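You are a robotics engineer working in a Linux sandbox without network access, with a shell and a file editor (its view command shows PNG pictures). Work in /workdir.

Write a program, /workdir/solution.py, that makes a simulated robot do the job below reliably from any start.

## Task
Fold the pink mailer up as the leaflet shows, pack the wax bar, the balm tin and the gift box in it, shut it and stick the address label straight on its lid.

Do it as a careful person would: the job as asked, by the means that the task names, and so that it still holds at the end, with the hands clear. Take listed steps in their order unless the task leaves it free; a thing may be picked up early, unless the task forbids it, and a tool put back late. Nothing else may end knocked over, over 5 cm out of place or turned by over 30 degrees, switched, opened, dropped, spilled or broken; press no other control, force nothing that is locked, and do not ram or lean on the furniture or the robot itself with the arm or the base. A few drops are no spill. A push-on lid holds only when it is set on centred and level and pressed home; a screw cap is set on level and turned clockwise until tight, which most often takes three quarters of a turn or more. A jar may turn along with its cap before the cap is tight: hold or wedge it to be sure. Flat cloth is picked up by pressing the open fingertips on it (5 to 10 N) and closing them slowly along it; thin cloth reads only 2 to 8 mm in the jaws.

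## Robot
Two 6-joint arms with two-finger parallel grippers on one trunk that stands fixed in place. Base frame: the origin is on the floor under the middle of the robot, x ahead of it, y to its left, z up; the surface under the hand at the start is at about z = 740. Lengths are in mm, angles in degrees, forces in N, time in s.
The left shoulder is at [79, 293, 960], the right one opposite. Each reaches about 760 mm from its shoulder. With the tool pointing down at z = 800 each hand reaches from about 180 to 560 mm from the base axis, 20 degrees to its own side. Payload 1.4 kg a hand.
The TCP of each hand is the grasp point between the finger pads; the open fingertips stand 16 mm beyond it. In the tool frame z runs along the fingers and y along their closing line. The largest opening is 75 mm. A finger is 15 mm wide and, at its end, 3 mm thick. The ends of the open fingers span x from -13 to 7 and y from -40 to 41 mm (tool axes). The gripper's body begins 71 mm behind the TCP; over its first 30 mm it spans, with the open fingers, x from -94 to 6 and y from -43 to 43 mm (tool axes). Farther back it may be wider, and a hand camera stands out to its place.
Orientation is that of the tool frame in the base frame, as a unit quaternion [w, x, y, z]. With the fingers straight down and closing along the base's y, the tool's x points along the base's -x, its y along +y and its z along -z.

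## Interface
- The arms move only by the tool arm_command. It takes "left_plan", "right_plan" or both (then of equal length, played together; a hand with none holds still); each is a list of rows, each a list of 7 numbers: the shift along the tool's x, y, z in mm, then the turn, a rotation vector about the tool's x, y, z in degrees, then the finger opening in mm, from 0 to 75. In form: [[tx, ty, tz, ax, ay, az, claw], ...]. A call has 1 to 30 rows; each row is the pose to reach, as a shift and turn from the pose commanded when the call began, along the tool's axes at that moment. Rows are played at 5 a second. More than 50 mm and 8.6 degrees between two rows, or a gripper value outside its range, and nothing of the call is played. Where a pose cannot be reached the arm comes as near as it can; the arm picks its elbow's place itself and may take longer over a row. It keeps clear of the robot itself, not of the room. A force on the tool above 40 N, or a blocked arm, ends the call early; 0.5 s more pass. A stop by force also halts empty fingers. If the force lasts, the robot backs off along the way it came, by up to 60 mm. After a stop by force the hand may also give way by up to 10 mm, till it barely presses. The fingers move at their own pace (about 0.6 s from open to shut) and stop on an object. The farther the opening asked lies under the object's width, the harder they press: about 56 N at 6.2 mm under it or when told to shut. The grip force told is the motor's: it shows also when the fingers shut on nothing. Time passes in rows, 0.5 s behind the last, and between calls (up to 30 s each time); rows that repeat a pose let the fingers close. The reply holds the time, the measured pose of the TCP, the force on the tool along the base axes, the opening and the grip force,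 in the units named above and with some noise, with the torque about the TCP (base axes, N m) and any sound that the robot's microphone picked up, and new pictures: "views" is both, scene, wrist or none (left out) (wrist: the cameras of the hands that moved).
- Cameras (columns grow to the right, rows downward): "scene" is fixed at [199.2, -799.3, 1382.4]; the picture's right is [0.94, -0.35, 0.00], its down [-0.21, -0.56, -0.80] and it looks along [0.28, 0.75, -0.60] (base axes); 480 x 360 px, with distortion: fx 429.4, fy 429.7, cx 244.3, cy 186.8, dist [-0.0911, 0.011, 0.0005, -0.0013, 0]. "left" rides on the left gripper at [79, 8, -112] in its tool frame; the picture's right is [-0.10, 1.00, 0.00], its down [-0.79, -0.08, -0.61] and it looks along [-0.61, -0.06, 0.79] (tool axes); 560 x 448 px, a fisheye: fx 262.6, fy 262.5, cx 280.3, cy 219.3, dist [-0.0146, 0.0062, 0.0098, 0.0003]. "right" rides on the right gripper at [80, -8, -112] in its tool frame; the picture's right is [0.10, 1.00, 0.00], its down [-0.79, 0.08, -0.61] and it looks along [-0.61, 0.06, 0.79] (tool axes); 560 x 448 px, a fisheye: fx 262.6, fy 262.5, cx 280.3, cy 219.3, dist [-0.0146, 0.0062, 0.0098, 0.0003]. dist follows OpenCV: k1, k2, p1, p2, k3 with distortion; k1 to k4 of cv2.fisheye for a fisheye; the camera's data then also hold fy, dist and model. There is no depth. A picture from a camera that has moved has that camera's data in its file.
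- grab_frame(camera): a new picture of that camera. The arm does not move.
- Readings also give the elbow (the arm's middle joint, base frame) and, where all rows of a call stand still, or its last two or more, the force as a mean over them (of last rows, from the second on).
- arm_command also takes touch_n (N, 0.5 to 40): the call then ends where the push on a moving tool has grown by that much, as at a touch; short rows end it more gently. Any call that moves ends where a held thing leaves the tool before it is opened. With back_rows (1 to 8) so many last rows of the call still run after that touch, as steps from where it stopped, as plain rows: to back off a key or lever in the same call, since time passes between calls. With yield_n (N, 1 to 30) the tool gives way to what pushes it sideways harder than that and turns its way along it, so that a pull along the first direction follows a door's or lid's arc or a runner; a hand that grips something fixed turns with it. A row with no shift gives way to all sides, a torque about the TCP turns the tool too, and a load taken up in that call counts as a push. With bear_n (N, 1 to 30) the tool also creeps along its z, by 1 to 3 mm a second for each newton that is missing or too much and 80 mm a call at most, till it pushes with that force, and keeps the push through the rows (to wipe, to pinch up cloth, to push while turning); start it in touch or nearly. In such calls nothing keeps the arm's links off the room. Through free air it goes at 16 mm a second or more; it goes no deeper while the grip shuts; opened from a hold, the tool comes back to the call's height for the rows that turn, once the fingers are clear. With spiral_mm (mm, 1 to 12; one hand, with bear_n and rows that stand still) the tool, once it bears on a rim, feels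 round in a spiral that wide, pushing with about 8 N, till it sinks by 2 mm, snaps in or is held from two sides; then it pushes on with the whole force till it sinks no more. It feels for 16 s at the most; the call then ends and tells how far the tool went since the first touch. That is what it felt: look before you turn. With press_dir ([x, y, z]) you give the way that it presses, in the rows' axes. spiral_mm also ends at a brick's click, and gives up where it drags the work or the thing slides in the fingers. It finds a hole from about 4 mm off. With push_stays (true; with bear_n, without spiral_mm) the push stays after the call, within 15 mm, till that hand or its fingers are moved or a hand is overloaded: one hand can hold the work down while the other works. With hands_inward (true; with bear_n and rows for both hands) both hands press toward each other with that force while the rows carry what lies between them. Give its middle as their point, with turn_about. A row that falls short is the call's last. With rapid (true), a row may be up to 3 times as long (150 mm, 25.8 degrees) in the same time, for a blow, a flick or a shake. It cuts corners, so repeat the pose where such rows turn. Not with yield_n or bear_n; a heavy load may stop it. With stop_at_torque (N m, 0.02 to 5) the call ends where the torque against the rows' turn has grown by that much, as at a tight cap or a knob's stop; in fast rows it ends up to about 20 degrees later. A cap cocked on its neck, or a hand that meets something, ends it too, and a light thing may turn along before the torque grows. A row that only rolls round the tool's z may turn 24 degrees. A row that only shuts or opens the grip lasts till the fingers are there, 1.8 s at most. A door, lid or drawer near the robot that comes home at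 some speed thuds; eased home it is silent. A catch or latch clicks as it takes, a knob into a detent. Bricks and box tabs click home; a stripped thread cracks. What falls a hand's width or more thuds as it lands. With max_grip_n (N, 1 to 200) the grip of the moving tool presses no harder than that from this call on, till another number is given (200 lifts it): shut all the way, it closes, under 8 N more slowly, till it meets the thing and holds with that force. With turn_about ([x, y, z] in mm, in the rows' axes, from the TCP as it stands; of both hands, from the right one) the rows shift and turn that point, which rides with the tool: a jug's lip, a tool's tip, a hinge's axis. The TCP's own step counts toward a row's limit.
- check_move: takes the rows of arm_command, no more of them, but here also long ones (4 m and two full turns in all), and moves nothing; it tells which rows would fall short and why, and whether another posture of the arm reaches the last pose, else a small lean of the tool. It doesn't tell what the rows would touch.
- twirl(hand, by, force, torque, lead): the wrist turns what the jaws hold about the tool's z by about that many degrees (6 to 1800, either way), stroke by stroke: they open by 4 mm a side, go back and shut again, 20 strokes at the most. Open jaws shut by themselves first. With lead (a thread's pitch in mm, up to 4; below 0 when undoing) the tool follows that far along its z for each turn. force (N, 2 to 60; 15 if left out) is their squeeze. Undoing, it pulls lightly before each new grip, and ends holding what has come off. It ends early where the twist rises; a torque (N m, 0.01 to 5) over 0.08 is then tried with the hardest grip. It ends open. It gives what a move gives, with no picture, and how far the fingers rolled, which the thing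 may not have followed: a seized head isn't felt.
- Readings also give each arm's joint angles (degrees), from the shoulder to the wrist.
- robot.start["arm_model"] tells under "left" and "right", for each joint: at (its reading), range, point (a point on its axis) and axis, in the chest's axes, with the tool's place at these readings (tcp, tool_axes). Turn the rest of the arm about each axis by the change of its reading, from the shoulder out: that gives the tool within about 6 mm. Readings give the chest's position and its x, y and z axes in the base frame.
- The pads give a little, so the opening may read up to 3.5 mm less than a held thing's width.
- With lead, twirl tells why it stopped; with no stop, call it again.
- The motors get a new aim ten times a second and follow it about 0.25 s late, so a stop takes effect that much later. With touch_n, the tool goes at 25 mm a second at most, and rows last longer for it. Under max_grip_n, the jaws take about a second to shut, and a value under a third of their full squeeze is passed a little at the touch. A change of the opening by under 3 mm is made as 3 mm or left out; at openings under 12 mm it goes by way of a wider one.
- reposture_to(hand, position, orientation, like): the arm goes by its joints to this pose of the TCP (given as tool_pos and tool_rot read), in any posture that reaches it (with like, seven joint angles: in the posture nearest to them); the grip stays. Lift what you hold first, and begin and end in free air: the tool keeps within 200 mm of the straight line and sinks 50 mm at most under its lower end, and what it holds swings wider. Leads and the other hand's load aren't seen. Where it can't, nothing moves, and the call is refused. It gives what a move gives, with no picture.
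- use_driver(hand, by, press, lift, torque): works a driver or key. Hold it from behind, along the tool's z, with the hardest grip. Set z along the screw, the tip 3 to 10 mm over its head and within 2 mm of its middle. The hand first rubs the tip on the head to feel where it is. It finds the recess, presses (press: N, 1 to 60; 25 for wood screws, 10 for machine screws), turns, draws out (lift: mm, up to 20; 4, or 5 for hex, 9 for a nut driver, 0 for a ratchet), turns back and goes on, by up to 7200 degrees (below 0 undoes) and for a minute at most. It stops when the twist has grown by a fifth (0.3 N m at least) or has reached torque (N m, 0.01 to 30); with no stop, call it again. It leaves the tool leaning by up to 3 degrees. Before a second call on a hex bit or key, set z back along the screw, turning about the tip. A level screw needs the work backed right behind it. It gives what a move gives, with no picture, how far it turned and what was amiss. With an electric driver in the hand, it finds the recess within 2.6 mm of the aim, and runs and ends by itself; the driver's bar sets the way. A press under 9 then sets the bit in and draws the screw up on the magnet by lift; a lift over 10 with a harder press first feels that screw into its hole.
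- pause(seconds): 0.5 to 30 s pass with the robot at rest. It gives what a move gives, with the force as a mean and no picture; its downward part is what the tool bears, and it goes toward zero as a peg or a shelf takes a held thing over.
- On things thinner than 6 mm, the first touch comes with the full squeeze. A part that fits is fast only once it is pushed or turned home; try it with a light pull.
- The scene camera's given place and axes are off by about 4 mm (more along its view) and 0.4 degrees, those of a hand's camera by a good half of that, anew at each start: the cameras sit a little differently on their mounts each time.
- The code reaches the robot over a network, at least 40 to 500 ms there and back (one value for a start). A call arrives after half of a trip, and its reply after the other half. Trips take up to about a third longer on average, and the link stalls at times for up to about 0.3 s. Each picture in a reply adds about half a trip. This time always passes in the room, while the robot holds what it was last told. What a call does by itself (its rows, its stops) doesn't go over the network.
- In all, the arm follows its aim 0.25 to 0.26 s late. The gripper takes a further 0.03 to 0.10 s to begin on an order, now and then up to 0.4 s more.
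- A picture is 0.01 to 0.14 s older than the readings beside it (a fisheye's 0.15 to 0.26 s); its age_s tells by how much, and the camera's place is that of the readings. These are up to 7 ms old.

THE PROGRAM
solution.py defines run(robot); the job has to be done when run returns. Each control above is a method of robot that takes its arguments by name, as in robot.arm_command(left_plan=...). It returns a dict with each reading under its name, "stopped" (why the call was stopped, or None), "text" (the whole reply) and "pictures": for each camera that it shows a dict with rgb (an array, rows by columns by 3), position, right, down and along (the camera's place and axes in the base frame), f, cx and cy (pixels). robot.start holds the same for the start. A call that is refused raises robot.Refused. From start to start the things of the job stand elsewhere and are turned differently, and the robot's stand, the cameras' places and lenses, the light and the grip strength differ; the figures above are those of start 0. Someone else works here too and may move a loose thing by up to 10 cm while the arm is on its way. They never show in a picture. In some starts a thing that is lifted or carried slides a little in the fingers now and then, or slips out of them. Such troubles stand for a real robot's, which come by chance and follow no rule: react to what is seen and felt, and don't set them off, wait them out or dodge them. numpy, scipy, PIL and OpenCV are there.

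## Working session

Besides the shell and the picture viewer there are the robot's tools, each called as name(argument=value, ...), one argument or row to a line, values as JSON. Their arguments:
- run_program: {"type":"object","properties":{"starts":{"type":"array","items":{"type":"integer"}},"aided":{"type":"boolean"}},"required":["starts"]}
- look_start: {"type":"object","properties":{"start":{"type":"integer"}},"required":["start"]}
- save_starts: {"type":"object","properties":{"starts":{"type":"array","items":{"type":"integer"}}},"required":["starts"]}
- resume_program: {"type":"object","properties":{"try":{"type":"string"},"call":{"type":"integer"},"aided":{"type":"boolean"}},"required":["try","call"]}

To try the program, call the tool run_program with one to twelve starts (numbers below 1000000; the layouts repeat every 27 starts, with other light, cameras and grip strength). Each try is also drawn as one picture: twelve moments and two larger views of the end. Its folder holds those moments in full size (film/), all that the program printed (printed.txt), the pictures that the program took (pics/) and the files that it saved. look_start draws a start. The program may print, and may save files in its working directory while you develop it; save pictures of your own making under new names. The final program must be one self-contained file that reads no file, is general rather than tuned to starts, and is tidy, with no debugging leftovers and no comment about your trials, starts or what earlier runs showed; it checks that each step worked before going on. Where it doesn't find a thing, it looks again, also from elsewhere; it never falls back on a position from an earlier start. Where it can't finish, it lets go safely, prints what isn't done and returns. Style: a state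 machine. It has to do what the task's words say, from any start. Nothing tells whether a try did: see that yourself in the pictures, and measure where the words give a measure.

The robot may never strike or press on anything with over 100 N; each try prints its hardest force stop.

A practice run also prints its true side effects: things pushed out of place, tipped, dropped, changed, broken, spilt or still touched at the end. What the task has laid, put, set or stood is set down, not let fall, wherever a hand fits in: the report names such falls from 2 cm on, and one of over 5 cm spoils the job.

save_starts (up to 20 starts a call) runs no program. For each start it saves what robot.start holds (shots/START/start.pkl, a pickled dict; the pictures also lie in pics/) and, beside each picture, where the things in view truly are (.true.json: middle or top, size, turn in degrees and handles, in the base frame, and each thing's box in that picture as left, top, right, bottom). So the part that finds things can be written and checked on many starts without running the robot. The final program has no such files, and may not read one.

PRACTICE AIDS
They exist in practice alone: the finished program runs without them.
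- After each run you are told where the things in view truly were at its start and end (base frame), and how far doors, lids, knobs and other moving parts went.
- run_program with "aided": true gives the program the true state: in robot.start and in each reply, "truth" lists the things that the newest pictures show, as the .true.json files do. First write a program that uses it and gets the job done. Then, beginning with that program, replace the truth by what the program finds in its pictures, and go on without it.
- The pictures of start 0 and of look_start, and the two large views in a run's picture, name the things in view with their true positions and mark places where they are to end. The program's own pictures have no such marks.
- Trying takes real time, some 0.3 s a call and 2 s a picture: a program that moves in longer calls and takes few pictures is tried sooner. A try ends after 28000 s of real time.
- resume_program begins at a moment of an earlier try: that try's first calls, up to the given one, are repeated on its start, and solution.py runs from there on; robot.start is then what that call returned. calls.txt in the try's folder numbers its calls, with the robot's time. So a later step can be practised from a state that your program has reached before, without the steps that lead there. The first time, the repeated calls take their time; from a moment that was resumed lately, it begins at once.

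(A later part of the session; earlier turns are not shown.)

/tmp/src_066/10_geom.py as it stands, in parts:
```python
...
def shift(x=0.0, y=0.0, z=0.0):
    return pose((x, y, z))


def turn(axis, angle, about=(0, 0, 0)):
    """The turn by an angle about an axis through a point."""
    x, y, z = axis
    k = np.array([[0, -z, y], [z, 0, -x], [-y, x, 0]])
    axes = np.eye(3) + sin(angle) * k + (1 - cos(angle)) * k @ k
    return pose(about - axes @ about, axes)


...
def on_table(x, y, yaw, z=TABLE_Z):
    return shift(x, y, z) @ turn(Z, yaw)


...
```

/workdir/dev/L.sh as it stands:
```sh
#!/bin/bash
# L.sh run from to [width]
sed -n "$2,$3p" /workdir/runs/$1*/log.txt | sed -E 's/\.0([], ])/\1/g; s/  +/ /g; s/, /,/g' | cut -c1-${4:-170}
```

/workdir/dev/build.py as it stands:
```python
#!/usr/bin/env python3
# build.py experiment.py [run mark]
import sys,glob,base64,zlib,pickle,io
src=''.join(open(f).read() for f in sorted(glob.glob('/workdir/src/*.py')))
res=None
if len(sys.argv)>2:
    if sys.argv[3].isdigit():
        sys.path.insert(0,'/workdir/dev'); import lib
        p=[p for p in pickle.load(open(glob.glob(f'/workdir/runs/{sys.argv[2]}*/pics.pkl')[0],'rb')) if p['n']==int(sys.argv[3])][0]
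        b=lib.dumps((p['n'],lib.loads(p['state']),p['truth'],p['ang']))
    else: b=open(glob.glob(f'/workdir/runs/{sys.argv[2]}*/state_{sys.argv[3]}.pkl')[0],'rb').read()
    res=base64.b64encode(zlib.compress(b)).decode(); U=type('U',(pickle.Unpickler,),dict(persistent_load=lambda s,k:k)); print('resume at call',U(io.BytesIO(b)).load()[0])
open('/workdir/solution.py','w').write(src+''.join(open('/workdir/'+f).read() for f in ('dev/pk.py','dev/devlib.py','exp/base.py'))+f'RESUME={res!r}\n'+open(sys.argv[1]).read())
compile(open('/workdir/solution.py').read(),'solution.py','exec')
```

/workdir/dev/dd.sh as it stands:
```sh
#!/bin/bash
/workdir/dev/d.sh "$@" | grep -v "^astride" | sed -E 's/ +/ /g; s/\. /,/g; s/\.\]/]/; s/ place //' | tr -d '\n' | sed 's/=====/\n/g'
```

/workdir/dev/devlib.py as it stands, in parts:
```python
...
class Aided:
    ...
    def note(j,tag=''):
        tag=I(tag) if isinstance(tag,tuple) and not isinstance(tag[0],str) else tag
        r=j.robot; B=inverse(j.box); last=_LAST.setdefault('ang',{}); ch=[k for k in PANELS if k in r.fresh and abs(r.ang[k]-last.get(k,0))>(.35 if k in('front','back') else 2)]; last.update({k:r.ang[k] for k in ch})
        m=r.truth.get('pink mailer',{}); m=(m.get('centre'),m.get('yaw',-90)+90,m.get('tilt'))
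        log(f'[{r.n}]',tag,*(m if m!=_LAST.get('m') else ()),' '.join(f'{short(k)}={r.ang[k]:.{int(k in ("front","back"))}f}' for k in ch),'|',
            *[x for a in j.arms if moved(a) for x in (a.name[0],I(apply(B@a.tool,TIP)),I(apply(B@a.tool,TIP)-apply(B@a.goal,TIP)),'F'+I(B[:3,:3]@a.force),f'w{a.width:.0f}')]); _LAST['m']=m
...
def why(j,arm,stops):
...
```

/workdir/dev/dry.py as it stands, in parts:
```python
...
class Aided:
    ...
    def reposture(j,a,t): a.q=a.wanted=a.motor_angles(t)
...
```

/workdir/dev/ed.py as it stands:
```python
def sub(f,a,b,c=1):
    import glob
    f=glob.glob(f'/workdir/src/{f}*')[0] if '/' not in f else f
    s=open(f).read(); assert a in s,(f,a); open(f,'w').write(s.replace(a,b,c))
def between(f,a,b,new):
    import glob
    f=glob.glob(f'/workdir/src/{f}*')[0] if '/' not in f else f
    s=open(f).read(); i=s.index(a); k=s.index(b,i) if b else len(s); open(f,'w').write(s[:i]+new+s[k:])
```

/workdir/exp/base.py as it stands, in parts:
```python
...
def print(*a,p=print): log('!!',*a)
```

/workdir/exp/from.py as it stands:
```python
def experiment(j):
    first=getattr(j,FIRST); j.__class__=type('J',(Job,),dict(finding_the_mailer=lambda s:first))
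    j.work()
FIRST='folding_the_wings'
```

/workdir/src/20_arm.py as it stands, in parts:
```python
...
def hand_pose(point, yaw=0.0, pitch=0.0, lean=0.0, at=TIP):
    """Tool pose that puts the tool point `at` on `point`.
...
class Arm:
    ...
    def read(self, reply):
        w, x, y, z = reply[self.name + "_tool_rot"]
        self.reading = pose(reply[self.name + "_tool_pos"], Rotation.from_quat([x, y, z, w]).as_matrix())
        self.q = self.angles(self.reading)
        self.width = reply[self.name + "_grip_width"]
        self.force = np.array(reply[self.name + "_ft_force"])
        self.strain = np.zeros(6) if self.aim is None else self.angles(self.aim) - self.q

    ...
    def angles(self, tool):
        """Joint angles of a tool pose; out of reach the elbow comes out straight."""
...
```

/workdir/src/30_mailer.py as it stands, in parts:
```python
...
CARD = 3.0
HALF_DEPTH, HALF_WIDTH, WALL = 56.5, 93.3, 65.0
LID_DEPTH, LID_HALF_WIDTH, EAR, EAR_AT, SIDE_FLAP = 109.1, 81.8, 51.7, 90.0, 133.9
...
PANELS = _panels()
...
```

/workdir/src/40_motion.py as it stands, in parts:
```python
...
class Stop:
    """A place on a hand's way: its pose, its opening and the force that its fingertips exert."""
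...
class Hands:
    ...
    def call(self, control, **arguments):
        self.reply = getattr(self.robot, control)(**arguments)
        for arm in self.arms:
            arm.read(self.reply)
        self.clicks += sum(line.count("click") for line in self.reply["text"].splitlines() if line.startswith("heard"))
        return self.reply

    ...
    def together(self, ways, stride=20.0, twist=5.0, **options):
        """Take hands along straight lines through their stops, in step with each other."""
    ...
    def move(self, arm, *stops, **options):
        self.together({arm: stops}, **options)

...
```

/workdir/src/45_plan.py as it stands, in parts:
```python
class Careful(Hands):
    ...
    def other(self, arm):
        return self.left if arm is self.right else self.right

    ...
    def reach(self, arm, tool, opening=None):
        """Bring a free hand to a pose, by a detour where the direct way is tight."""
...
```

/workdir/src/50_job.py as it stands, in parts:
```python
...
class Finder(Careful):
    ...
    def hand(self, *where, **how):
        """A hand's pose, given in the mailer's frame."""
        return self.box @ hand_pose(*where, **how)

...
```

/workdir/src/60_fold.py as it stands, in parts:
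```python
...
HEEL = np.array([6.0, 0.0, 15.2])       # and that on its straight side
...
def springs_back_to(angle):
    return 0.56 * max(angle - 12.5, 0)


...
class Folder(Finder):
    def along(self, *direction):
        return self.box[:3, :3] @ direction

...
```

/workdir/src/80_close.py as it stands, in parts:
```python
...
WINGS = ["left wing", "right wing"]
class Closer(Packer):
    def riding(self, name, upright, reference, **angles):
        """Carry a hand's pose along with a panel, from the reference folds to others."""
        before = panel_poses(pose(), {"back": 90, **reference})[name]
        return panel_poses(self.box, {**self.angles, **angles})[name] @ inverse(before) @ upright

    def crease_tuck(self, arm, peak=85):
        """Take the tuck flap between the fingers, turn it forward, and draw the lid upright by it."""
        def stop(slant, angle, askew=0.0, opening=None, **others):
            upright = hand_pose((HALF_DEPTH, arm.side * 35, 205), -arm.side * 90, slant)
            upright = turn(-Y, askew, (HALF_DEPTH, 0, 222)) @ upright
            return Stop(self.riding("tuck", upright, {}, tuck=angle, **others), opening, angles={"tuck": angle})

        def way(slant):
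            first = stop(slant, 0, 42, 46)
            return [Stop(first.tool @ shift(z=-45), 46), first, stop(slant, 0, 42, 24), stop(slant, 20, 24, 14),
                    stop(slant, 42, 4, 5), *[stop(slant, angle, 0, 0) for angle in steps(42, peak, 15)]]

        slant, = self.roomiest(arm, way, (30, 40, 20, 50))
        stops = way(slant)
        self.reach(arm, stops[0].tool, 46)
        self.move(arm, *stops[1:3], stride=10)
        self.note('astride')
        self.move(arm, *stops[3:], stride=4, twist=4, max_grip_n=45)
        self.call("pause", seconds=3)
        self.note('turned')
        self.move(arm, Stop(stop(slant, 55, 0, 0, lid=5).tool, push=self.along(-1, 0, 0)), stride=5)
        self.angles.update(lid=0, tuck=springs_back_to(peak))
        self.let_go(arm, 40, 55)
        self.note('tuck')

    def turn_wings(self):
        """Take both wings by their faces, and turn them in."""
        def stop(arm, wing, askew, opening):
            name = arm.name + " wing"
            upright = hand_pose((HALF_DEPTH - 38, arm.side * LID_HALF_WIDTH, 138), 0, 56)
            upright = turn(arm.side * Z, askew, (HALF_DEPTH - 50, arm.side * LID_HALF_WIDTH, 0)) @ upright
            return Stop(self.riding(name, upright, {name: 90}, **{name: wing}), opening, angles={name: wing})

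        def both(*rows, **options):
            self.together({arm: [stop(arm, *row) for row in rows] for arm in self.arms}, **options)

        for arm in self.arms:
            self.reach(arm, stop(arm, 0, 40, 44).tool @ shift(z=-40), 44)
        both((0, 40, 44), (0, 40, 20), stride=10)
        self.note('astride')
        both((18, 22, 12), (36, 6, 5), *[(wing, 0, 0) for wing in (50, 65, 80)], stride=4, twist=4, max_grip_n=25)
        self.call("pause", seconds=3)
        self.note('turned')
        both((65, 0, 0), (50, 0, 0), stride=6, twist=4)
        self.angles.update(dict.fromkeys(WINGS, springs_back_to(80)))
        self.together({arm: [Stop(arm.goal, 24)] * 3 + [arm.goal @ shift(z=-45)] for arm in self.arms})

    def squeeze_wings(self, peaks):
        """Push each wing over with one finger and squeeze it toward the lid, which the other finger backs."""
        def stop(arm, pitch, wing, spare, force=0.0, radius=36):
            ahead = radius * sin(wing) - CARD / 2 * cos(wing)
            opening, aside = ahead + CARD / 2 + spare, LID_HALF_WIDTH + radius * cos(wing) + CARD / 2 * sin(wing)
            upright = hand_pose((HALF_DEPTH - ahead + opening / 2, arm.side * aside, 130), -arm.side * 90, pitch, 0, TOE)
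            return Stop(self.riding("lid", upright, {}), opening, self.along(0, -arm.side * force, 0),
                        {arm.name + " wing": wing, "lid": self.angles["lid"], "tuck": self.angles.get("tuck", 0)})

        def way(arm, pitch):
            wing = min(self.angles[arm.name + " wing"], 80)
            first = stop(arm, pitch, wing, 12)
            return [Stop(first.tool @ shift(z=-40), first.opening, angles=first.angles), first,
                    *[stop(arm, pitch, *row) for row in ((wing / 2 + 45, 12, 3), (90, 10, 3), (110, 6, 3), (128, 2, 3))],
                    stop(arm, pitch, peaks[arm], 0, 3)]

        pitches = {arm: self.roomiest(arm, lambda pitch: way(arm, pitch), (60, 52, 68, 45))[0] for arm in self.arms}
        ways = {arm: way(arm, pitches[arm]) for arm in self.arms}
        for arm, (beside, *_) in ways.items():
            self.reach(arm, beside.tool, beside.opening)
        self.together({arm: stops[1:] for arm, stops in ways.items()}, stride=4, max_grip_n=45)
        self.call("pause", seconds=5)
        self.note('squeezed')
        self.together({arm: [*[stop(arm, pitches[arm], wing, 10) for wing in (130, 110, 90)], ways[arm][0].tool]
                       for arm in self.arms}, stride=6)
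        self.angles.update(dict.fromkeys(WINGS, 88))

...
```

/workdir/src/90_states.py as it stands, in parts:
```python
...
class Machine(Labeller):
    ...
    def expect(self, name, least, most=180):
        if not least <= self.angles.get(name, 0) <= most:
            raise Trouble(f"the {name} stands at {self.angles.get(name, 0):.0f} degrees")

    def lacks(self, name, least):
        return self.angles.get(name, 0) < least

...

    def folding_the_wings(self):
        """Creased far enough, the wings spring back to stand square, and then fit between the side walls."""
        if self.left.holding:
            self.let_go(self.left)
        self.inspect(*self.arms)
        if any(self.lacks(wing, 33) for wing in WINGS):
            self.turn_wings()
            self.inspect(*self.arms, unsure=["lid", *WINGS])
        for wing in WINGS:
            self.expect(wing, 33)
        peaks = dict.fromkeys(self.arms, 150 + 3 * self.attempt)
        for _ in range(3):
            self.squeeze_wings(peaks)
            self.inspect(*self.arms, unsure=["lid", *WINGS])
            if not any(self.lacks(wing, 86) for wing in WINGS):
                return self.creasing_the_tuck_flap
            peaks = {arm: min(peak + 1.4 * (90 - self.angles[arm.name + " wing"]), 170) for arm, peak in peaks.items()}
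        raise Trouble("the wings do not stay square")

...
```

```bash
cd /workdir && cat dev/d.sh && cat exp/dryfull.py && cat > exp/d1.py <<'E'
class Job(Aided,Machine): pass
def experiment(j):
    for x,y in ((425,-5),(400,40),(450,-40)):
      for lid in (-30,-20,-10,0,10):
        j.box=on_table(x,y,0); j.angles={k:90 for k in PANELS if k not in('floor','lid','tuck')}; j.angles.update({'lid':lid,'left wing':44,'right wing':44})
        for a in j.arms: j.reposture(a,hand_pose((330,a.side*250,980),0,20)); a.opening=a.width=75
        print(x,y,lid)
        try: j.squeeze_wings(dict.fromkeys(j.arms,150))
        except Trouble as e: print(e)
E
python3 dev/dry.py exp/d1.py 0
```

```text
#!/bin/bash
cd /workdir; python3 dev/dry.py exp/dryfull.py "$@" 2>&1 | cut -c1-140 | grep -v "^gripped\|^down\|^over\|nix/store\|~~\|\^^\|\[\]$"
import os
class Job(Aided,Machine):
    TRIES=1; robot=type('R',(),dict(Refused=KeyboardInterrupt))
    def reached(j,state): mark(j,state.__name__ if state else 'end'); state and state.__name__==STOP and 1/0
    def drag(j,t): print('   DRAG'); super().drag(t)
    def slide(j,a,t): print('   SLIDE'); super().slide(a,t)
    def track(j,unsure=()): j.observe()
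    def sight(j,a): return None
    def located(*a): pass
    def finding_the_mailer(j): j.table_edge=j.box[0,3]-142; j.things["leaflet"]=STAND,j.TRUE["stand"]; return j.finding_the_other_things
    def locate(j,s,w):
        at=j.wares.setdefault(w,j.true_at(w.name)); j.things[w.name]=w.solid,at; return True
    def grip(j,arm,opening,**k):
        super().grip(arm,opening,**k)
        if k.get('max_grip_n')==20: arm.width=48
    def check_load(j,a,w): pass
def fit_outline(s,c,k,at,sp): return at,1
def experiment(j):
    global find_feeder; find_feeder=lambda s:(j.true_at('address label')@turn(Z,90),2)
    j.__dict__.update(locked=set(),wares={},packed=set(),label=None,label_in_hand=None,touched=set(),B=0)
    with suppress(ZeroDivisionError): j.work()
LIM.update(hands=8,joint=4,room=4,card=0,finger=float(os.environ.get("FING",-99)))
import os; STOP=os.environ.get('STOP')
===== 0
425 -5 -30
    (60,) [(-83, 'joint', 3, 0), (-11, 'joint', 6, 6), (0, 'knuckles', 'tuck', 6)]
    (52,) [(-84, 'joint', 3, 0), (-51, 'joint', 6, 4), (-6, 'knuckles', 'tuck', 6)]
    (68,) [(-85, 'joint', 3, 0), (11, 'knuckles', 'tuck', 6)]
there is no room for the left hand
425 -5 -20
    squeeze_wings (68,) [(-4, 'joint', 3, 0), (11, 'knuckles', 'tuck', 6)]
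    (60,) [(-17, 'joint', 3, 0), (0, 'knuckles', 'tuck', 6)]
    (52,) [(-33, 'joint', 3, 0), (-6, 'knuckles', 'tuck', 6)]
    (68,) [(-10, 'joint', 3, 0), (11, 'knuckles', 'tuck', 6)]
there is no room for the right hand
425 -5 -10
    squeeze_wings (68,) [(11, 'knuckles', 'tuck', 6)]
    squeeze_wings (68,) [(11, 'knuckles', 'tuck', 6)]
425 -5 0
    squeeze_wings (68,) [(11, 'knuckles', 'tuck', 6)]
    squeeze_wings (68,) [(11, 'knuckles', 'tuck', 6)]
425 -5 10
    squeeze_wings (68,) [(11, 'knuckles', 'tuck', 6)]
    squeeze_wings (68,) [(11, 'knuckles', 'tuck', 6)]
400 40 -30
    (60,) [(-106, 'joint', 3, 0), (0, 'knuckles', 'tuck', 6)]
    (52,) [(-101, 'joint', 3, 0), (-6, 'knuckles', 'tuck', 6)]
    (68,) [(-91, 'joint', 3, 0), (11, 'knuckles', 'tuck', 6)]
there is no room for the left hand
400 40 -20
    (60,) [(-25, 'joint', 3, 0), (0, 'knuckles', 'tuck', 6)]
    (52,) [(-28, 'joint', 3, 0), (-6, 'knuckles', 'tuck', 6)]
    (68,) [(-30, 'joint', 3, 0), (11, 'knuckles', 'tuck', 6)]
there is no room for the left hand
400 40 -10
    squeeze_wings (68,) [(11, 'knuckles', 'tuck', 6)]
    squeeze_wings (68,) [(11, 'knuckles', 'tuck', 6)]
400 40 0
    squeeze_wings (68,) [(11, 'knuckles', 'tuck', 6)]
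    squeeze_wings (68,) [(11, 'knuckles', 'tuck', 6)]
400 40 10
    squeeze_wings (68,) [(11, 'knuckles', 'tuck', 6)]
    squeeze_wings (68,) [(11, 'knuckles', 'tuck', 6)]
450 -40 -30
    (60,) [(-65, 'joint', 3, 0), (-51, 'joint', 6, 1), (0, 'knuckles', 'tuck', 6)]
    (52,) [(-70, 'joint', 3, 0), (-51, 'joint', 6, 1), (-6, 'knuckles', 'tuck', 6)]
    (68,) [(-59, 'joint', 3, 0), (-51, 'joint', 6, 1), (11, 'knuckles', 'tuck', 6)]
there is no room for the left hand
450 -40 -20
    squeeze_wings (68,) [(8, 'joint', 3, 0), (11, 'knuckles', 'tuck', 6)]
    (60,) [(-81, 'joint', 3, 0), (0, 'knuckles', 'tuck', 6)]
    (52,) [(-76, 'joint', 3, 0), (-6, 'knuckles', 'tuck', 6)]
    (68,) [(-90, 'joint', 3, 0), (11, 'knuckles', 'tuck', 6)]
there is no room for the right hand
450 -40 -10
    squeeze_wings (68,) [(11, 'knuckles', 'tuck', 6)]
    squeeze_wings (60,) [(0, 'joint', 3, 0), (0, 'knuckles', 'tuck', 6)]
    reach (0, 0, 0) [(0, 'joint', 3, 13)]
squeezed         joint 3 r/3/swing; card 0 knuckles/tuck/r/5
450 -40 0
    squeeze_wings (68,) [(11, 'knuckles', 'tuck', 6)]
    squeeze_wings (68,) [(11, 'knuckles', 'tuck', 6)]
squeezed         card 8 knuckles/tuck/r/0
450 -40 10
    squeeze_wings (68,) [(11, 'knuckles', 'tuck', 6)]
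    squeeze_wings (68,) [(11, 'knuckles', 'tuck', 6)]
squeezed         joint 7 r/5/swing
```

```bash
cd /workdir && python3 - <<'E'
exec(open('dev/ed.py').read())
between('80','    def turn_wings(self):','    def squeeze_wings','''    def turn_wings(self):
        """Take both wings by their faces, turn them in, and draw the lid upright by them."""
        def stop(arm, wing, askew, opening, lid=self.angles["lid"]):
            name = arm.name + " wing"
            upright = hand_pose((HALF_DEPTH - 38, arm.side * LID_HALF_WIDTH, 138), 0, 56)
            upright = turn(arm.side * Z, askew, (HALF_DEPTH - 50, arm.side * LID_HALF_WIDTH, 0)) @ upright
            return Stop(self.riding(name, upright, {name: 90}, lid=lid, **{name: wing}), opening, angles={name: wing, "lid": lid})

        def both(*rows, **options):
            self.together({arm: [stop(arm, *row) for row in rows] for arm in self.arms}, **options)

        for arm in self.arms:
            self.reach(arm, stop(arm, 0, 40, 44).tool @ shift(z=-40), 44)
        both((0, 40, 44), (0, 40, 20), stride=10)
        self.note('astride')
        both((18, 22, 12), (36, 6, 5), *[(wing, 0, 0) for wing in (50, 65, 80)], (80, 0, 0, 0), (80, 0, 0, 14),
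             stride=4, twist=4, max_grip_n=25)
        self.call("pause", seconds=3)
        self.note('turned')
        both((65, 0, 0, 6), (50, 0, 0, 0), stride=6, twist=4)
        self.angles.update(dict.fromkeys(WINGS, springs_back_to(80)), lid=0)
        self.together({arm: [Stop(arm.goal, 24)] * 3 + [arm.goal @ shift(z=-45)] for arm in self.arms})

''')
sub('80','(60, 52, 68, 45))[0]','(68, 60))[0]')
sub('80','''        self.move(arm, Stop(stop(slant, 55, 0, 0, lid=5).tool, push=self.along(-1, 0, 0)), stride=5)
        self.angles.update(lid=0, tuck=springs_back_to(peak))''','''        self.move(arm, stop(slant, 55, 0, 0), stride=5)
        self.angles["tuck"] = springs_back_to(peak)''')
sub('80','''"""Take the tuck flap between the fingers, turn it forward, and draw the lid upright by it."""
        def stop(slant, angle, askew=0.0, opening=None, **others):''','''"""Take the tuck flap between the fingers and turn it forward."""
        def stop(slant, angle, askew, opening):''')
sub('80','tuck=angle, **others)','tuck=angle)')
E
grep -n "def between" -A8 dev/ed.py; python3 dev/build.py exp/from.py 077 creasing_the_tuck_flap; dev/dd.sh 0 | tail -c 1500
```

```text
5:def between(f,a,b,new):
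6-    import glob
7-    f=glob.glob(f'/workdir/src/{f}*')[0] if '/' not in f else f
8-    s=open(f).read(); i=s.index(a); k=s.index(b,i) if b else len(s); open(f,'w').write(s[:i]+new+s[k:])
resume at call 365

 0[460,-74,0,1,18] DRAG[460,-74,0,18,18][430,-74,0,18,18][400,-82,0,-10,18] SLIDE[ 370,-114,0,4,12] SLIDE pin (35, 90, 35) [(11, 'camera', 'feeder', 0)][420,14,0,-17,18] SLIDE heaved 41[420,-10,0,18,18] heaved 88 heaved 89squared card -1 plate/left top/l/0squared card -1 plate/right top/r/0[420,-10,0,18,18] crease_tuck (20,) [(11, 'joint', 3, 7)] reach (0, 0, 0) [(-4, 'joint', 6, 15)]touch joint 2 r/6/swing reach (60, 60, 80) [(3, 'joint', 2, 10), (4, 'tip 1', 'o finger -1', 0), (9, 'joint', 5, 0)]
```

resume_program(
  try="077_start0",
  call=365,
  aided=true,
)

```text
start 0: the program ran to its end; ended at 1046 s after 56 calls; force stops 0; side effects: none; picture: runs/080_start0/film.png
truly, at the start (base frame, mm): pink mailer middle [362.0, -96.0, 741.0], turned -73.0 degrees; wax bar middle [435.0, 245.0, 753.0], turned -79.0 degrees; pink mailer inside top [366.0, -95.0, 743.0], turned -73.0 degrees; balm tin middle [350.0, 224.0, 753.0], turned -68.0 degrees; gift box middle [521.0, 266.0, 753.0], turned -72.0 degrees; address label middle [431.0, -420.0, 815.0], turned -54.0 degrees; pink mailer left inner wall middle [303.0, 92.0, 741.0], turned to 0.0 degrees (shut 90.0, open 0.0); order tray middle [435.0, 245.0, 744.0], turned -76.0 degrees; pink mailer left wall top middle [313.0, 58.0, 741.0], turned to 0.0 degrees (shut 90.0, open 0.0); pink mailer front wall middle [277.0, -123.0, 741.0], turned to 0.0 degrees (shut 90.0, open 0.0); pink mailer left back ear middle [411.0, 40.0, 741.0], turned to 0.0 degrees (shut 90.0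, open 0.0); pink mailer left outer wall middle [324.0, 24.0, 741.0], turned to -0.0 degrees (shut 90.0, open 0.0); pink mailer right front ear middle [313.0, -232.0, 741.0], turned to -0.0 degrees (shut 90.0, open 0.0); pink mailer right outer wall middle [400.0, -216.0, 741.0], turned to -0.0 degrees (shut 90.0, open 0.0); pink mailer left lid wing middle [499.0, 58.0, 741.0], turned to 0.0 degrees (shut 90.0, open 0.0); pink mailer right wall top middle [410.0, -251.0, 741.0], turned to 0.0 degrees (shut 90.0, open 0.0)
truly, at the end (base frame, mm): pink mailer middle [319.0, -12.0, 741.0], turned -92.0 degrees; wax bar middle [309.0, -9.0, 752.0], turned -4.0 degrees; pink mailer inside top [323.0, -12.0, 743.0], turned -92.0 degrees; balm tin middle [314.0, 43.0, 752.0], turned -141.0 degrees; gift box middle [313.0, -61.0, 752.0], turned 176.0 degrees; address label middle [431.0, -420.0, 815.0], turned -54.0 degrees; pink mailer left lid wing middle [359.0, 85.0, 861.0], turned to 45.3 degrees (shut 90.0, open 0.0); pink mailer right lid wing middle [351.0, -112.0, 861.0], turned to 45.2 degrees (shut 90.0, open 0.0); pink mailer left wall top middle [323.0, 78.0, 807.0], turned to 88.7 degrees (shut 90.0, open 0.0); pink mailer right wall top middle [316.0, -102.0, 807.0], turned to 89.5 degrees (shut 90.0, open 0.0); pink mailer left outer wall middle [323.0, 81.0, 774.0], turned to 89.6 degrees (shut 90.0, open 0.0); pink mailer left inner wall middle [323.0, 74.0, 775.0], turned to 90.7 degrees (shut 90.0, open 0.0); pink mailer right outer wall middle [316.0, -106.0, 774.0], turned to 89.6 degrees (shut 90.0, open 0.0); pink mailer right inner wall middle [316.0, -99.0, 775.0], turned to 89.8 degrees (shut 90.0, open 0.0); pink mailer tuck flap middle [369.0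, -14.0, 945.0], turned to 0.2 degrees (shut 90.0, open 0.0); pink mailer lid middle [372.0, -14.0, 861.0], turned to 1.3 degrees (shut 90.0, open 0.0)
truly, parts that move: pink mailer left inner wall turns from 90 (shut) to 0 (open) degrees: 0 at the start, 0 to 90.7 on the way, 90.7 at the end; pink mailer left wall top turns from 90 (shut) to 0 (open) degrees: 0 at the start, 0 to 88.7 on the way, 88.7 at the end; pink mailer front wall turns from 90 (shut) to 0 (open) degrees: 0 at the start, 0 to 89.4 on the way, 89.4 at the end; pink mailer left back ear turns from 90 (shut) to 0 (open) degrees: 0 at the start, 0 to 0 on the way, 0 at the end; pink mailer left outer wall turns from 90 (shut) to 0 (open) degrees: -0 at the start, -0 to 89.6 on the way, 89.6 at the end; pink mailer right front ear turns from 90 (shut) to 0 (open) degrees: -0 at the start, -0 to 89.5 on the way, 89.5 at the end; pink mailer right outer wall turns from 90 (shut) to 0 (open) degrees: -0 at the start, -0 to 89.6 on the way, 89.6 at the end; pink mailer left lid wing turns from 90 (shut) to 0 (open) degrees: 0 at the start, -2.1 to 80.6 on the way, 45.3 at the end
```

```bash
cd /workdir && dev/L.sh 080 1 200 220
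```

```text
== mark folding_the_wings 365 t 861.5
[368] seen (418,-4,0) [-1.9 0.5 -0.1] sh0.98 front=90 back=90 lid=-31/-29 LFE=90 LBE=90 LO=90/90 LT=90/89 LI=90/91 RFE=90 RBE=90 RO=90/90 RT=90/90 RI=90/90
[371] astride [427,-4,742] 0 0 back=89.2 lid=-32 LW=-2 LO=90 LT=89 LI=91 RO=90 RT=90 RI=90 | l (99,123,121) (0,1,-4) F(0,0,1) w20 r (99,-121,121) (0,2,-3) F(1,-1,1) w20
[374] turned [434,-2,743] 0 2 lid=11 LW=80 RW=80 | l (1,90,122) (-2,2,-4) F(0,0,1) w2 r (2,-90,125) (-1,-1,-2) F(0,0,1) w2
[380] seen (429,-3,0) [0.7 0.3 0.2] sh0.97 lid=-1/-2 LW=46/45 RW=46/45
[384] squeezed [402,3,741] 2 0 back=91.1 lid=2 LW=45 RW=45 | l (46,43,131) (-2,-11,7) F(-1,0,0) w22 r (44,-43,130) (-5,11,5) F(-2,-1,1) w22
[389] seen (392,2,2) [-0.8 0. 0.3] sh0.94 LW=61/45 RW=71/45
[393] seen (393,2,2) [-0.6 0.1 -0. ] sh0.97 LW=46/45 RW=46/45
[398] squeezed [361,-6,741] -1 0 | l (48,40,133) (-2,-9,9) F(-2,0,0) w10 r (49,-38,130) (-1,11,6) F(-2,-1,0) w10
[403] seen (351,-7,-1) [-0.7 -0.3 -0.1] sh0.92 LW=74/45 RW=66/45
[407] seen (352,-6,-1) [-0. 0.2 0.3] sh0.97 LW=46/45 RW=46/45
[412] squeezed [320,-12,741] -2 0 | l (48,40,131) (-2,-9,7) F(-1,1,0) w9 r (48,-40,132) (-2,9,8) F(-2,-1,0) w10
[417] seen (310,-12,-2) [-0.8 -0.1 -0. ] sh0.93 LW=66/45 RW=64/45
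[421] seen (311,-12,-2) [0. 0.1 0. ] sh0.96 lid=3/1 LW=46/45 RW=45/45
!! Trouble while folding the wings: the wings do not stay square.
!! Not done: folding the wings,and the steps after it.
== mark None 421 t 1045.8
== mark end 421 t 1045.8
real 270.3 cpu 46.07 pics 16
```

```bash
cd /workdir && grep -n "wing" src/30_mailer.py | head; cat > exp/d1.py <<'E'
class Job(Aided,Machine): pass
def experiment(j):
  print(j.left.limits.T)
  for x,y in ((425,-5),(380,-5)):
    for lid in (-30,-15,0,15):
      for pitch in (25,35,45,56):
        j.box=on_table(x,y,0); j.angles={k:90 for k in PANELS if k not in('floor','lid','tuck')}; j.angles.update({'lid':lid,'left wing':44,'right wing':44})
        def stop(arm, wing):
            name = arm.name + " wing"
            upright = hand_pose((HALF_DEPTH - 38, arm.side * LID_HALF_WIDTH, 138), 0, pitch)
            return Stop(j.riding(name, upright, {name: 90}, lid=lid, **{name: wing}), 3, angles={name: wing})
        j.reposture(j.right,stop(j.right,45).tool); j.right.opening=3
        j.reposture(j.left,stop(j.left,45).tool)
        print(x,lid,pitch,[(w,*(why(j,j.left,[stop(j.left,w)]) or [()])[0][:3]) for w in (0,90,115,130,145)])
E
python3 dev/dry.py exp/d1.py 0 | tr -d "'" | sed 's/, /,/g'
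```

```text
28:    wing = [(123.6, LID_HALF_WIDTH), (124.8, 89), (128.8, 100), (137.3, 112.3), (150.3, 124.6),
34:            ("wing", "lid", wing),
===== 0
[[-148.  -88.    2.  -88.    2. -118.]
 [ 173.  118.  175.   88.  178.  118.]]
425 -30 25 [(0,-82,joint,3),(90,-51,joint,6),(115,-60,joint,3),(130,-73,joint,3),(145,-87,joint,3)]
425 -30 35 [(0,-78,joint,3),(90,-1,joint,6),(115,-51,joint,6),(130,-66,joint,3),(145,-86,joint,3)]
425 -30 45 [(0,-73,joint,3),(90,),(115,-51,joint,6),(130,-59,joint,3),(145,-86,joint,3)]
425 -30 56 [(0,-69,joint,3),(90,),(115,),(130,-51,joint,3),(145,-88,joint,3)]
425 -15 25 [(0,-51,joint,6),(90,-4,knuckles,tuck),(115,-3,finger -1,tuck),(130,-51,joint,6),(145,-64,joint,3)]
425 -15 35 [(0,-12,joint,3),(90,8,knuckles,tuck),(115,-1,knuckles,tuck),(130,-23,joint,3),(145,-66,joint,3)]
425 -15 45 [(0,),(90,),(115,8,knuckles,tuck),(130,1,knuckles,tuck),(145,-69,joint,3)]
425 -15 56 [(0,),(90,),(115,),(130,-9,wrist motor,o plate),(145,-77,joint,3)]
425 0 25 [(0,5,knuckles,tuck),(90,-4,knuckles,tuck),(115,-3,finger -1,tuck),(130,-3,plate,tuck),(145,-8,plate,tuck)]
425 0 35 [(0,),(90,8,knuckles,tuck),(115,-1,knuckles,tuck),(130,0,knuckles,tuck),(145,-4,plate,tuck)]
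425 0 45 [(0,),(90,),(115,8,knuckles,tuck),(130,1,knuckles,tuck),(145,-13,wrist motor,o plate)]
425 0 56 [(0,),(90,),(115,),(130,-10,wrist motor,o knuckles),(145,-32,wrist motor,o knuckles)]
425 15 25 [(0,5,knuckles,tuck),(90,-4,knuckles,tuck),(115,-3,finger -1,tuck),(130,-3,plate,tuck),(145,-8,plate,tuck)]
425 15 35 [(0,),(90,8,knuckles,tuck),(115,-1,knuckles,tuck),(130,0,knuckles,tuck),(145,-4,plate,tuck)]
425 15 45 [(0,),(90,),(115,8,knuckles,tuck),(130,-7,wrist motor,o plate),(145,-21,wrist motor,o plate)]
425 15 56 [(0,),(90,),(115,),(130,-9,wrist motor,o knuckles),(145,-50,joint,5)]
380 -30 25 [(0,-83,joint,3),(90,-17,joint,3),(115,-65,joint,3),(130,-77,joint,3),(145,-91,joint,3)]
380 -30 35 [(0,-79,joint,3),(90,8,knuckles,tuck),(115,-32,joint,3),(130,-71,joint,3),(145,-91,joint,3)]
380 -30 45 [(0,-61,joint,3),(90,),(115,8,knuckles,tuck),(130,-66,joint,3),(145,-92,joint,3)]
380 -30 56 [(0,-21,joint,3),(90,),(115,),(130,-46,joint,3),(145,-96,joint,3)]
380 -15 25 [(0,5,knuckles,tuck),(90,-4,knuckles,tuck),(115,-3,finger -1,tuck),(130,-3,plate,tuck),(145,-59,joint,3)]
380 -15 35 [(0,),(90,8,knuckles,tuck),(115,-1,knuckles,tuck),(130,0,knuckles,tuck),(145,-63,joint,3)]
380 -15 45 [(0,),(90,),(115,8,knuckles,tuck),(130,1,knuckles,tuck),(145,-75,joint,3)]
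380 -15 56 [(0,),(90,),(115,),(130,-11,wrist motor,o knuckles),(145,-89,joint,3)]
380 0 25 [(0,5,knuckles,tuck),(90,-4,knuckles,tuck),(115,-3,finger -1,tuck),(130,-3,plate,tuck),(145,-8,plate,tuck)]
380 0 35 [(0,),(90,8,knuckles,tuck),(115,-1,knuckles,tuck),(130,0,knuckles,tuck),(145,-4,plate,tuck)]
380 0 45 [(0,),(90,),(115,8,knuckles,tuck),(130,-7,wrist motor,o plate),(145,-17,wrist motor,o plate)]
380 0 56 [(0,),(90,),(115,),(130,-9,wrist motor,o knuckles),(145,-36,wrist motor,o knuckles)]
380 15 25 [(0,5,knuckles,tuck),(90,-4,knuckles,tuck),(115,-3,finger -1,tuck),(130,-3,plate,tuck),(145,-8,plate,tuck)]
380 15 35 [(0,),(90,8,knuckles,tuck),(115,-1,knuckles,tuck),(130,0,knuckles,tuck),(145,-8,wrist motor,o plate)]
380 15 45 [(0,),(90,),(115,8,knuckles,tuck),(130,-8,wrist motor,o plate),(145,-30,joint,5)]
380 15 56 [(0,),(90,),(115,),(130,-10,wrist motor,o plate),(145,-77,joint,5)]
```

```bash
cd /workdir && cat > exp/d1.py <<'E'
class Job(Aided,Machine): pass
def experiment(j):
  for x,y in ((425,-5),(390,-30),(390,30),(450,-40)):
    for hp in (55,68):
     for lid in (0,8):
      for pitch in (45,52):
        j.box=on_table(x,y,0); j.angles={k:90 for k in PANELS if k not in('floor','lid','tuck')}; j.angles.update({'lid':lid,'left wing':44,'right wing':90})
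        def stop(arm, wing):
            name = arm.name + " wing"
            upright = hand_pose((HALF_DEPTH - 38, arm.side * LID_HALF_WIDTH, 138), 0, pitch)
            return Stop(j.riding(name, upright, {name: 90}, lid=lid, **{name: wing}), 3, angles={name: wing})
        j.reposture(j.right,j.hand((-10, -90.5, WALL + CARD), 90, hp, 0, HEEL)); j.right.opening=60
        j.reposture(j.left,stop(j.left,45).tool)
        print(x,y,hp,lid,pitch,[(w,*[t[:3] for t in why(j,j.left,[stop(j.left,w)])[:2]]) for w in (140,152)])
E
python3 dev/dry.py exp/d1.py 0 | tr -d "'" | sed 's/, /,/g'
```

```text
===== 0
425 -5 55 0 45 [(140,(1,camera,o knuckles),(1,knuckles,tuck)),(152,(-54,joint,3),(-15,camera,o knuckles))]
425 -5 55 0 52 [(140,(1,knuckles,tuck),(4,camera,o finger 1)),(152,(-82,joint,3),(-16,camera,o finger 1))]
425 -5 55 8 45 [(140,(1,knuckles,tuck),(7,finger -1,tuck)),(152,(-19,joint,5),(-18,camera,o finger 1))]
425 -5 55 8 52 [(140,(1,knuckles,tuck),(11,wrist motor,o plate)),(152,(-40,joint,5),(-16,camera,o finger 1))]
425 -5 68 0 45 [(140,(1,knuckles,tuck),(7,finger -1,tuck)),(152,(-54,joint,3),(-6,plate,tuck))]
425 -5 68 0 52 [(140,(1,knuckles,tuck)),(152,(-82,joint,3),(-3,camera,o finger 1))]
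425 -5 68 8 45 [(140,(1,knuckles,tuck),(7,finger -1,tuck)),(152,(-19,joint,5),(-6,plate,tuck))]
425 -5 68 8 52 [(140,(1,knuckles,tuck)),(152,(-40,joint,5),(-9,camera,o finger 1))]
390 -30 55 0 45 [(140,(1,camera,o knuckles),(1,knuckles,tuck)),(152,(-63,joint,3),(-15,camera,o knuckles))]
390 -30 55 0 52 [(140,(-4,joint,3),(1,knuckles,tuck)),(152,(-96,joint,3),(-16,camera,o finger 1))]
390 -30 55 8 45 [(140,(1,knuckles,tuck),(4,joint,5)),(152,(-41,joint,5),(-18,camera,o finger 1))]
390 -30 55 8 52 [(140,(-16,joint,5),(1,knuckles,tuck)),(152,(-63,joint,5),(-16,camera,o finger 1))]
390 -30 68 0 45 [(140,(1,knuckles,tuck),(7,finger -1,tuck)),(152,(-63,joint,3),(-6,plate,tuck))]
390 -30 68 0 52 [(140,(-4,joint,3),(1,knuckles,tuck)),(152,(-96,joint,3),(-3,camera,o finger 1))]
390 -30 68 8 45 [(140,(1,knuckles,tuck),(4,joint,5)),(152,(-41,joint,5),(-6,plate,tuck))]
390 -30 68 8 52 [(140,(-16,joint,5),(1,knuckles,tuck)),(152,(-63,joint,5),(-9,camera,o finger 1))]
390 30 55 0 45 [(140,(1,camera,o knuckles),(1,knuckles,tuck)),(152,(-15,camera,o knuckles),(-6,plate,tuck))]
390 30 55 0 52 [(140,(1,knuckles,tuck),(4,camera,o finger 1)),(152,(-19,joint,5),(-16,camera,o finger 1))]
390 30 55 8 45 [(140,(1,knuckles,tuck),(7,finger -1,tuck)),(152,(-20,joint,5),(-18,camera,o finger 1))]
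390 30 55 8 52 [(140,(1,knuckles,tuck),(9,joint,5)),(152,(-42,joint,5),(-16,camera,o finger 1))]
390 30 68 0 45 [(140,(1,knuckles,tuck),(7,finger -1,tuck)),(152,(-6,plate,tuck),(-1,joint,5))]
390 30 68 0 52 [(140,(1,knuckles,tuck)),(152,(-19,joint,5),(-3,camera,o finger 1))]
390 30 68 8 45 [(140,(1,knuckles,tuck),(7,finger -1,tuck)),(152,(-20,joint,5),(-6,plate,tuck))]
390 30 68 8 52 [(140,(1,knuckles,tuck),(9,joint,5)),(152,(-42,joint,5),(-9,camera,o finger 1))]
450 -40 55 0 45 [(140,(-51,joint,6),(1,camera,o knuckles)),(152,(-68,joint,3),(-15,camera,o knuckles))]
450 -40 55 0 52 [(140,(-51,joint,6),(1,knuckles,tuck)),(152,(-81,joint,3),(-16,camera,o finger 1))]
450 -40 55 8 45 [(140,(1,knuckles,tuck),(7,finger -1,tuck)),(152,(-62,joint,3),(-18,camera,o finger 1))]
450 -40 55 8 52 [(140,(1,knuckles,tuck),(5,joint,3)),(152,(-78,joint,3),(-16,camera,o finger 1))]
450 -40 68 0 45 [(140,(-51,joint,6),(1,knuckles,tuck)),(152,(-68,joint,3),(-6,plate,tuck))]
450 -40 68 0 52 [(140,(-51,joint,6),(1,knuckles,tuck)),(152,(-81,joint,3),(-3,camera,o finger 1))]
450 -40 68 8 45 [(140,(1,knuckles,tuck),(7,finger -1,tuck)),(152,(-62,joint,3),(-6,plate,tuck))]
450 -40 68 8 52 [(140,(1,knuckles,tuck),(5,joint,3)),(152,(-78,joint,3),(-9,camera,o finger 1))]
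```

```bash
cd /workdir && python3 - <<'E'
exec(open('dev/ed.py').read())
between('80','    def turn_wings(self):','    def squeeze_wings','''    def turn_wings(self, peak=114):
        """Take both wings by their faces, draw the lid upright by them, and turn them in one after the other."""
        def stop(arm, wing, lid, askew=0, opening=0):
            name = arm.name + " wing"
            upright = hand_pose((HALF_DEPTH - 38, arm.side * LID_HALF_WIDTH, 138), 0, 54)
            upright = turn(arm.side * Z, askew, (HALF_DEPTH - 50, arm.side * LID_HALF_WIDTH, 0)) @ upright
            return Stop(self.riding(name, upright, {name: 90}, lid=lid, **{name: wing}), opening, angles={name: wing, "lid": lid})

        def both(*rows, **options):
            self.together({arm: [stop(arm, *row) for row in rows] for arm in self.arms}, **options)

        lid, rest = self.angles["lid"], springs_back_to(peak)
        for arm in self.arms:
            self.reach(arm, stop(arm, 0, lid, 40).tool @ shift(z=-40), 44)
        both((0, lid, 40, 44), (0, lid, 40, 20), stride=10)
        self.note('astride')
        both((18, lid, 22, 12), (36, lid, 6, 5), (45, lid), (45, 0), (45, 10), stride=4, twist=4, max_grip_n=25)
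        for arm, idle in zip(self.arms, (45, rest)):
            self.together({arm: [stop(arm, wing, 10) for wing in (65, 80, 97, *[peak] * 15, 97, 80, rest)],
                           self.other(arm): [stop(self.other(arm), idle, 10)] * 21}, stride=4, twist=4)
            self.note('turned')
        both((rest, 0), stride=6)
        self.angles.update(dict.fromkeys(WINGS, rest), lid=0)
        self.together({arm: [Stop(arm.goal, 24)] * 3 + [arm.goal @ shift(z=-45)] for arm in self.arms})

''')
sub('90','any(self.lacks(wing, 33) for wing in WINGS)','any(self.lacks(wing, 50) for wing in WINGS)')
sub('90','self.expect(wing, 33)','self.expect(wing, 50)')
sub('90','''        for wing in WINGS:
            self.expect(wing, 50)
        peaks''','''        for wing in WINGS:
            self.expect(wing, 50)
        return self.squaring_the_wings

    def squaring_the_wings(self):
        """Creased far enough, the wings spring back to stand square, and then fit between the side walls."""
        peaks''')
sub('90','''    def folding_the_wings(self):
        """Creased far enough, the wings spring back to stand square, and then fit between the side walls."""
''','''    def folding_the_wings(self):
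''')
E
python3 dev/build.py exp/from.py 077 creasing_the_tuck_flap; dev/dd.sh 0 | tail -c 500
```

```text
resume at call 365
460,-74,0,1,18] DRAG[460,-74,0,18,18][430,-74,0,18,18][400,-82,0,-10,18] SLIDE[ 370,-114,0,4,12] SLIDE pin (35, 90, 35) [(11, 'camera', 'feeder', 0)][420,14,0,-17,18] SLIDE heaved 41[420,-10,0,18,18] heaved 88 heaved 89squared card -1 plate/left top/l/0squared card -1 plate/right top/r/0[420,-10,0,18,18] crease_tuck (20,) [(11, 'joint', 3, 7)] reach (0, 0, 0) [(-4, 'joint', 6, 15)]touch joint 2 r/6/swing reach (60, 60, 80) [(3, 'joint', 2, 10), (4, 'tip 1', 'o finger -1', 0), (9, 'joint', 5, 0)]
```

resume_program(
  try="077_start0",
  call=365,
  aided=true,
)

```text
start 0: the program ran to its end; ended at 1042 s after 58 calls; force stops 0; side effects: none; picture: runs/081_start0/film.png
truly, at the start (base frame, mm): pink mailer middle [362.0, -96.0, 741.0], turned -73.0 degrees; wax bar middle [435.0, 245.0, 753.0], turned -79.0 degrees; pink mailer inside top [366.0, -95.0, 743.0], turned -73.0 degrees; balm tin middle [350.0, 224.0, 753.0], turned -68.0 degrees; gift box middle [521.0, 266.0, 753.0], turned -72.0 degrees; address label middle [431.0, -420.0, 815.0], turned -54.0 degrees; pink mailer left inner wall middle [303.0, 92.0, 741.0], turned to 0.0 degrees (shut 90.0, open 0.0); order tray middle [435.0, 245.0, 744.0], turned -76.0 degrees; pink mailer left wall top middle [313.0, 58.0, 741.0], turned to 0.0 degrees (shut 90.0, open 0.0); pink mailer front wall middle [277.0, -123.0, 741.0], turned to 0.0 degrees (shut 90.0, open 0.0); pink mailer left back ear middle [411.0, 40.0, 741.0], turned to 0.0 degrees (shut 90.0, open 0.0); pink mailer left outer wall middle [324.0, 24.0, 741.0], turned to -0.0 degrees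 (shut 90.0, open 0.0); pink mailer right front ear middle [313.0, -232.0, 741.0], turned to -0.0 degrees (shut 90.0, open 0.0); pink mailer right outer wall middle [400.0, -216.0, 741.0], turned to -0.0 degrees (shut 90.0, open 0.0); pink mailer left lid wing middle [499.0, 58.0, 741.0], turned to 0.0 degrees (shut 90.0, open 0.0); pink mailer right wall top middle [410.0, -251.0, 741.0], turned to 0.0 degrees (shut 90.0, open 0.0)
truly, at the end (base frame, mm): pink mailer middle [444.0, -4.0, 741.0], turned -89.0 degrees; wax bar middle [427.0, -4.0, 752.0], turned 1.0 degrees; pink mailer inside top [448.0, -4.0, 743.0], turned -89.0 degrees; balm tin middle [422.0, 46.0, 752.0], turned -135.0 degrees; address label middle [431.0, -420.0, 815.0], turned -54.0 degrees; pink mailer left lid wing middle [486.0, 74.0, 865.0], turned to 101.7 degrees (shut 90.0, open 0.0); pink mailer left wall top middle [442.0, 86.0, 807.0], turned to 88.7 degrees (shut 90.0, open 0.0); pink mailer left outer wall middle [442.0, 90.0, 774.0], turned to 89.6 degrees (shut 90.0, open 0.0); pink mailer left inner wall middle [442.0, 82.0, 775.0], turned to 90.7 degrees (shut 90.0, open 0.0); pink mailer right lid wing middle [488.0, -81.0, 865.0], turned to 100.2 degrees (shut 90.0, open 0.0); pink mailer right wall top middle [446.0, -94.0, 807.0], turned to 89.5 degrees (shut 90.0, open 0.0); pink mailer lid middle [510.0, -3.0, 861.0], turned to -8.5 degrees (shut 90.0, open 0.0); pink mailer tuck flap middle [501.0, -3.0, 937.0], turned to 48.1 degrees (shut 90.0, open 0.0); pink mailer right outer wall middle [446.0, -97.0, 774.0], turned to 89.6 degrees (shut 90.0, open 0.0); pink mailer right inner wall middle [446.0, -90.0, 775.0], turned to 89.8 degrees (shut 90.0, open 0.0);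 pink mailer front wall middle [387.0, -5.0, 774.0], turned to 89.5 degrees (shut 90.0, open 0.0)
truly, parts that move: pink mailer left inner wall turns from 90 (shut) to 0 (open) degrees: 0 at the start, 0 to 90.7 on the way, 90.7 at the end; pink mailer left wall top turns from 90 (shut) to 0 (open) degrees: 0 at the start, 0 to 88.7 on the way, 88.7 at the end; pink mailer front wall turns from 90 (shut) to 0 (open) degrees: 0 at the start, 0 to 89.5 on the way, 89.5 at the end; pink mailer left back ear turns from 90 (shut) to 0 (open) degrees: 0 at the start, 0 to 0 on the way, 0 at the end; pink mailer left outer wall turns from 90 (shut) to 0 (open) degrees: -0 at the start, -0 to 90.3 on the way, 89.6 at the end; pink mailer right front ear turns from 90 (shut) to 0 (open) degrees: -0 at the start, -0 to 89.5 on the way, 89.5 at the end; pink mailer right outer wall turns from 90 (shut) to 0 (open) degrees: -0 at the start, -0 to 89.6 on the way, 89.6 at the end; pink mailer left lid wing turns from 90 (shut) to 0 (open) degrees: 0 at the start, -2.3 to 171.9 on the way, 101.7 at the end
```

```bash
cd /workdir && dev/L.sh 081 1 200 220
```

```text
== mark folding_the_wings 365 t 861.5
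[368] seen (418,-4,0) [-1.9 0.7 -0.1] sh0.97 front=90/89 back=90 lid=-31/-29 LFE=90 LBE=90 LO=90/90 LT=90/89 LI=90/91 RFE=90 RBE=90 RO=90/90 RT=90/90 RI=90/90
[371] astride [427,-5,741] 0 0 back=89.2 lid=-32 LW=-2 LO=90 LT=89 LI=91 RO=90 RT=90 RI=90 | l (100,123,120) (0,1,-4) F(1,1,0) w20 r (100,-121,120) (0,1,-4) F(0,-1,1) w20
 ! 372 stopped in row 7 (right hand): the held thing left the tool; the commanded pose is now the measured one
[377] turned [435,2,744] -2 3 lid=6 LW=60 RW=43 | l (16,108,133) (3,6,1) F(1,0,-2) w2 r (16,-108,131) (-2,1,-1) F(0,1,-1) w2
[379] turned [428,-3,742] 0 0 front=89.4 LW=56 RW=58 | l (10,106,129) (-3,3,-2) F(1,0,0) w2 r (11,-105,127) (-2,-2,-4) F(1,1,-1) w2
[385] seen (429,-3,0) [ 1.3 0.3 -0. ] sh0.98 lid=-2/-4 LW=59/59 RW=58/57
== mark squaring_the_wings 385 t 922.6
[389] squeezed [436,-2,741] 0 0 back=89.8 lid=-10 LW=129 RW=128 | l (63,73,127) (13,19,2) F(-2,9,2) w20 r (62,-71,126) (13,-18,1) F(-2,-10,1) w20
[394] seen (432,-4,0) [-0.3 0.1 -0.1] sh0.97 LW=74/75 RW=77/75
[398] squeezed [440,-4,741] 0 0 back=90.3 lid=-5 LW=172 RW=170 | l (58,42,128) (0,-7,3) F(-3,1,1) w9 r (56,-40,127) (-2,9,2) F(-2,0,0) w10
[403] seen (433,-5,0) [-0.9 0.1 0.2] sh0.98 lid=-8/-9 LW=101/102 RW=99/100
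== mark creasing_the_tuck_flap 403 t 995.0
[408] seen (434,-4,0) [-0.6 0.9 -0.1] sh0.98 
[410] astride [442,-4,742] 0 0 back=89.6 lid=-12 tuck=7 LW=102 RW=100 | l (-12,84,74) (-1,-3,1) F(0,0,19) w60 r (89,-34,207) (1,1,0) F(-2,-2,0) w22
[412] turned [444,-4,742] 1 0 back=88.3 lid=-7 tuck=86 | r (42,-33,183) (-1,2,1) F(-1,-2,2) w2
[416] tuck [444,-4,741] 1 0 back=89.1 tuck=48 | r (18,-61,230) (0,2,0) F(2,2,0) w40
[419] seen (437,-4,0) [ 0.4 0.7 -0.5] sh0.98 tuck=50/48
== mark lowering_the_lid 419 t 1031.5
 (0,0,0) [(-51,'joint',6,17),(11,'tip 1','tuck',17)]
 (0,0,80) [(-51,'joint',6,21),(11,'tip 1','tuck',21)]
!! Trouble while lowering the lid: there is no room for the right hand.
!! Not done: lowering the lid,and the steps after it.
== mark None 423 t 1041.6
== mark end 423 t 1041.6
real 335.95 cpu 23.73 pics 12
```

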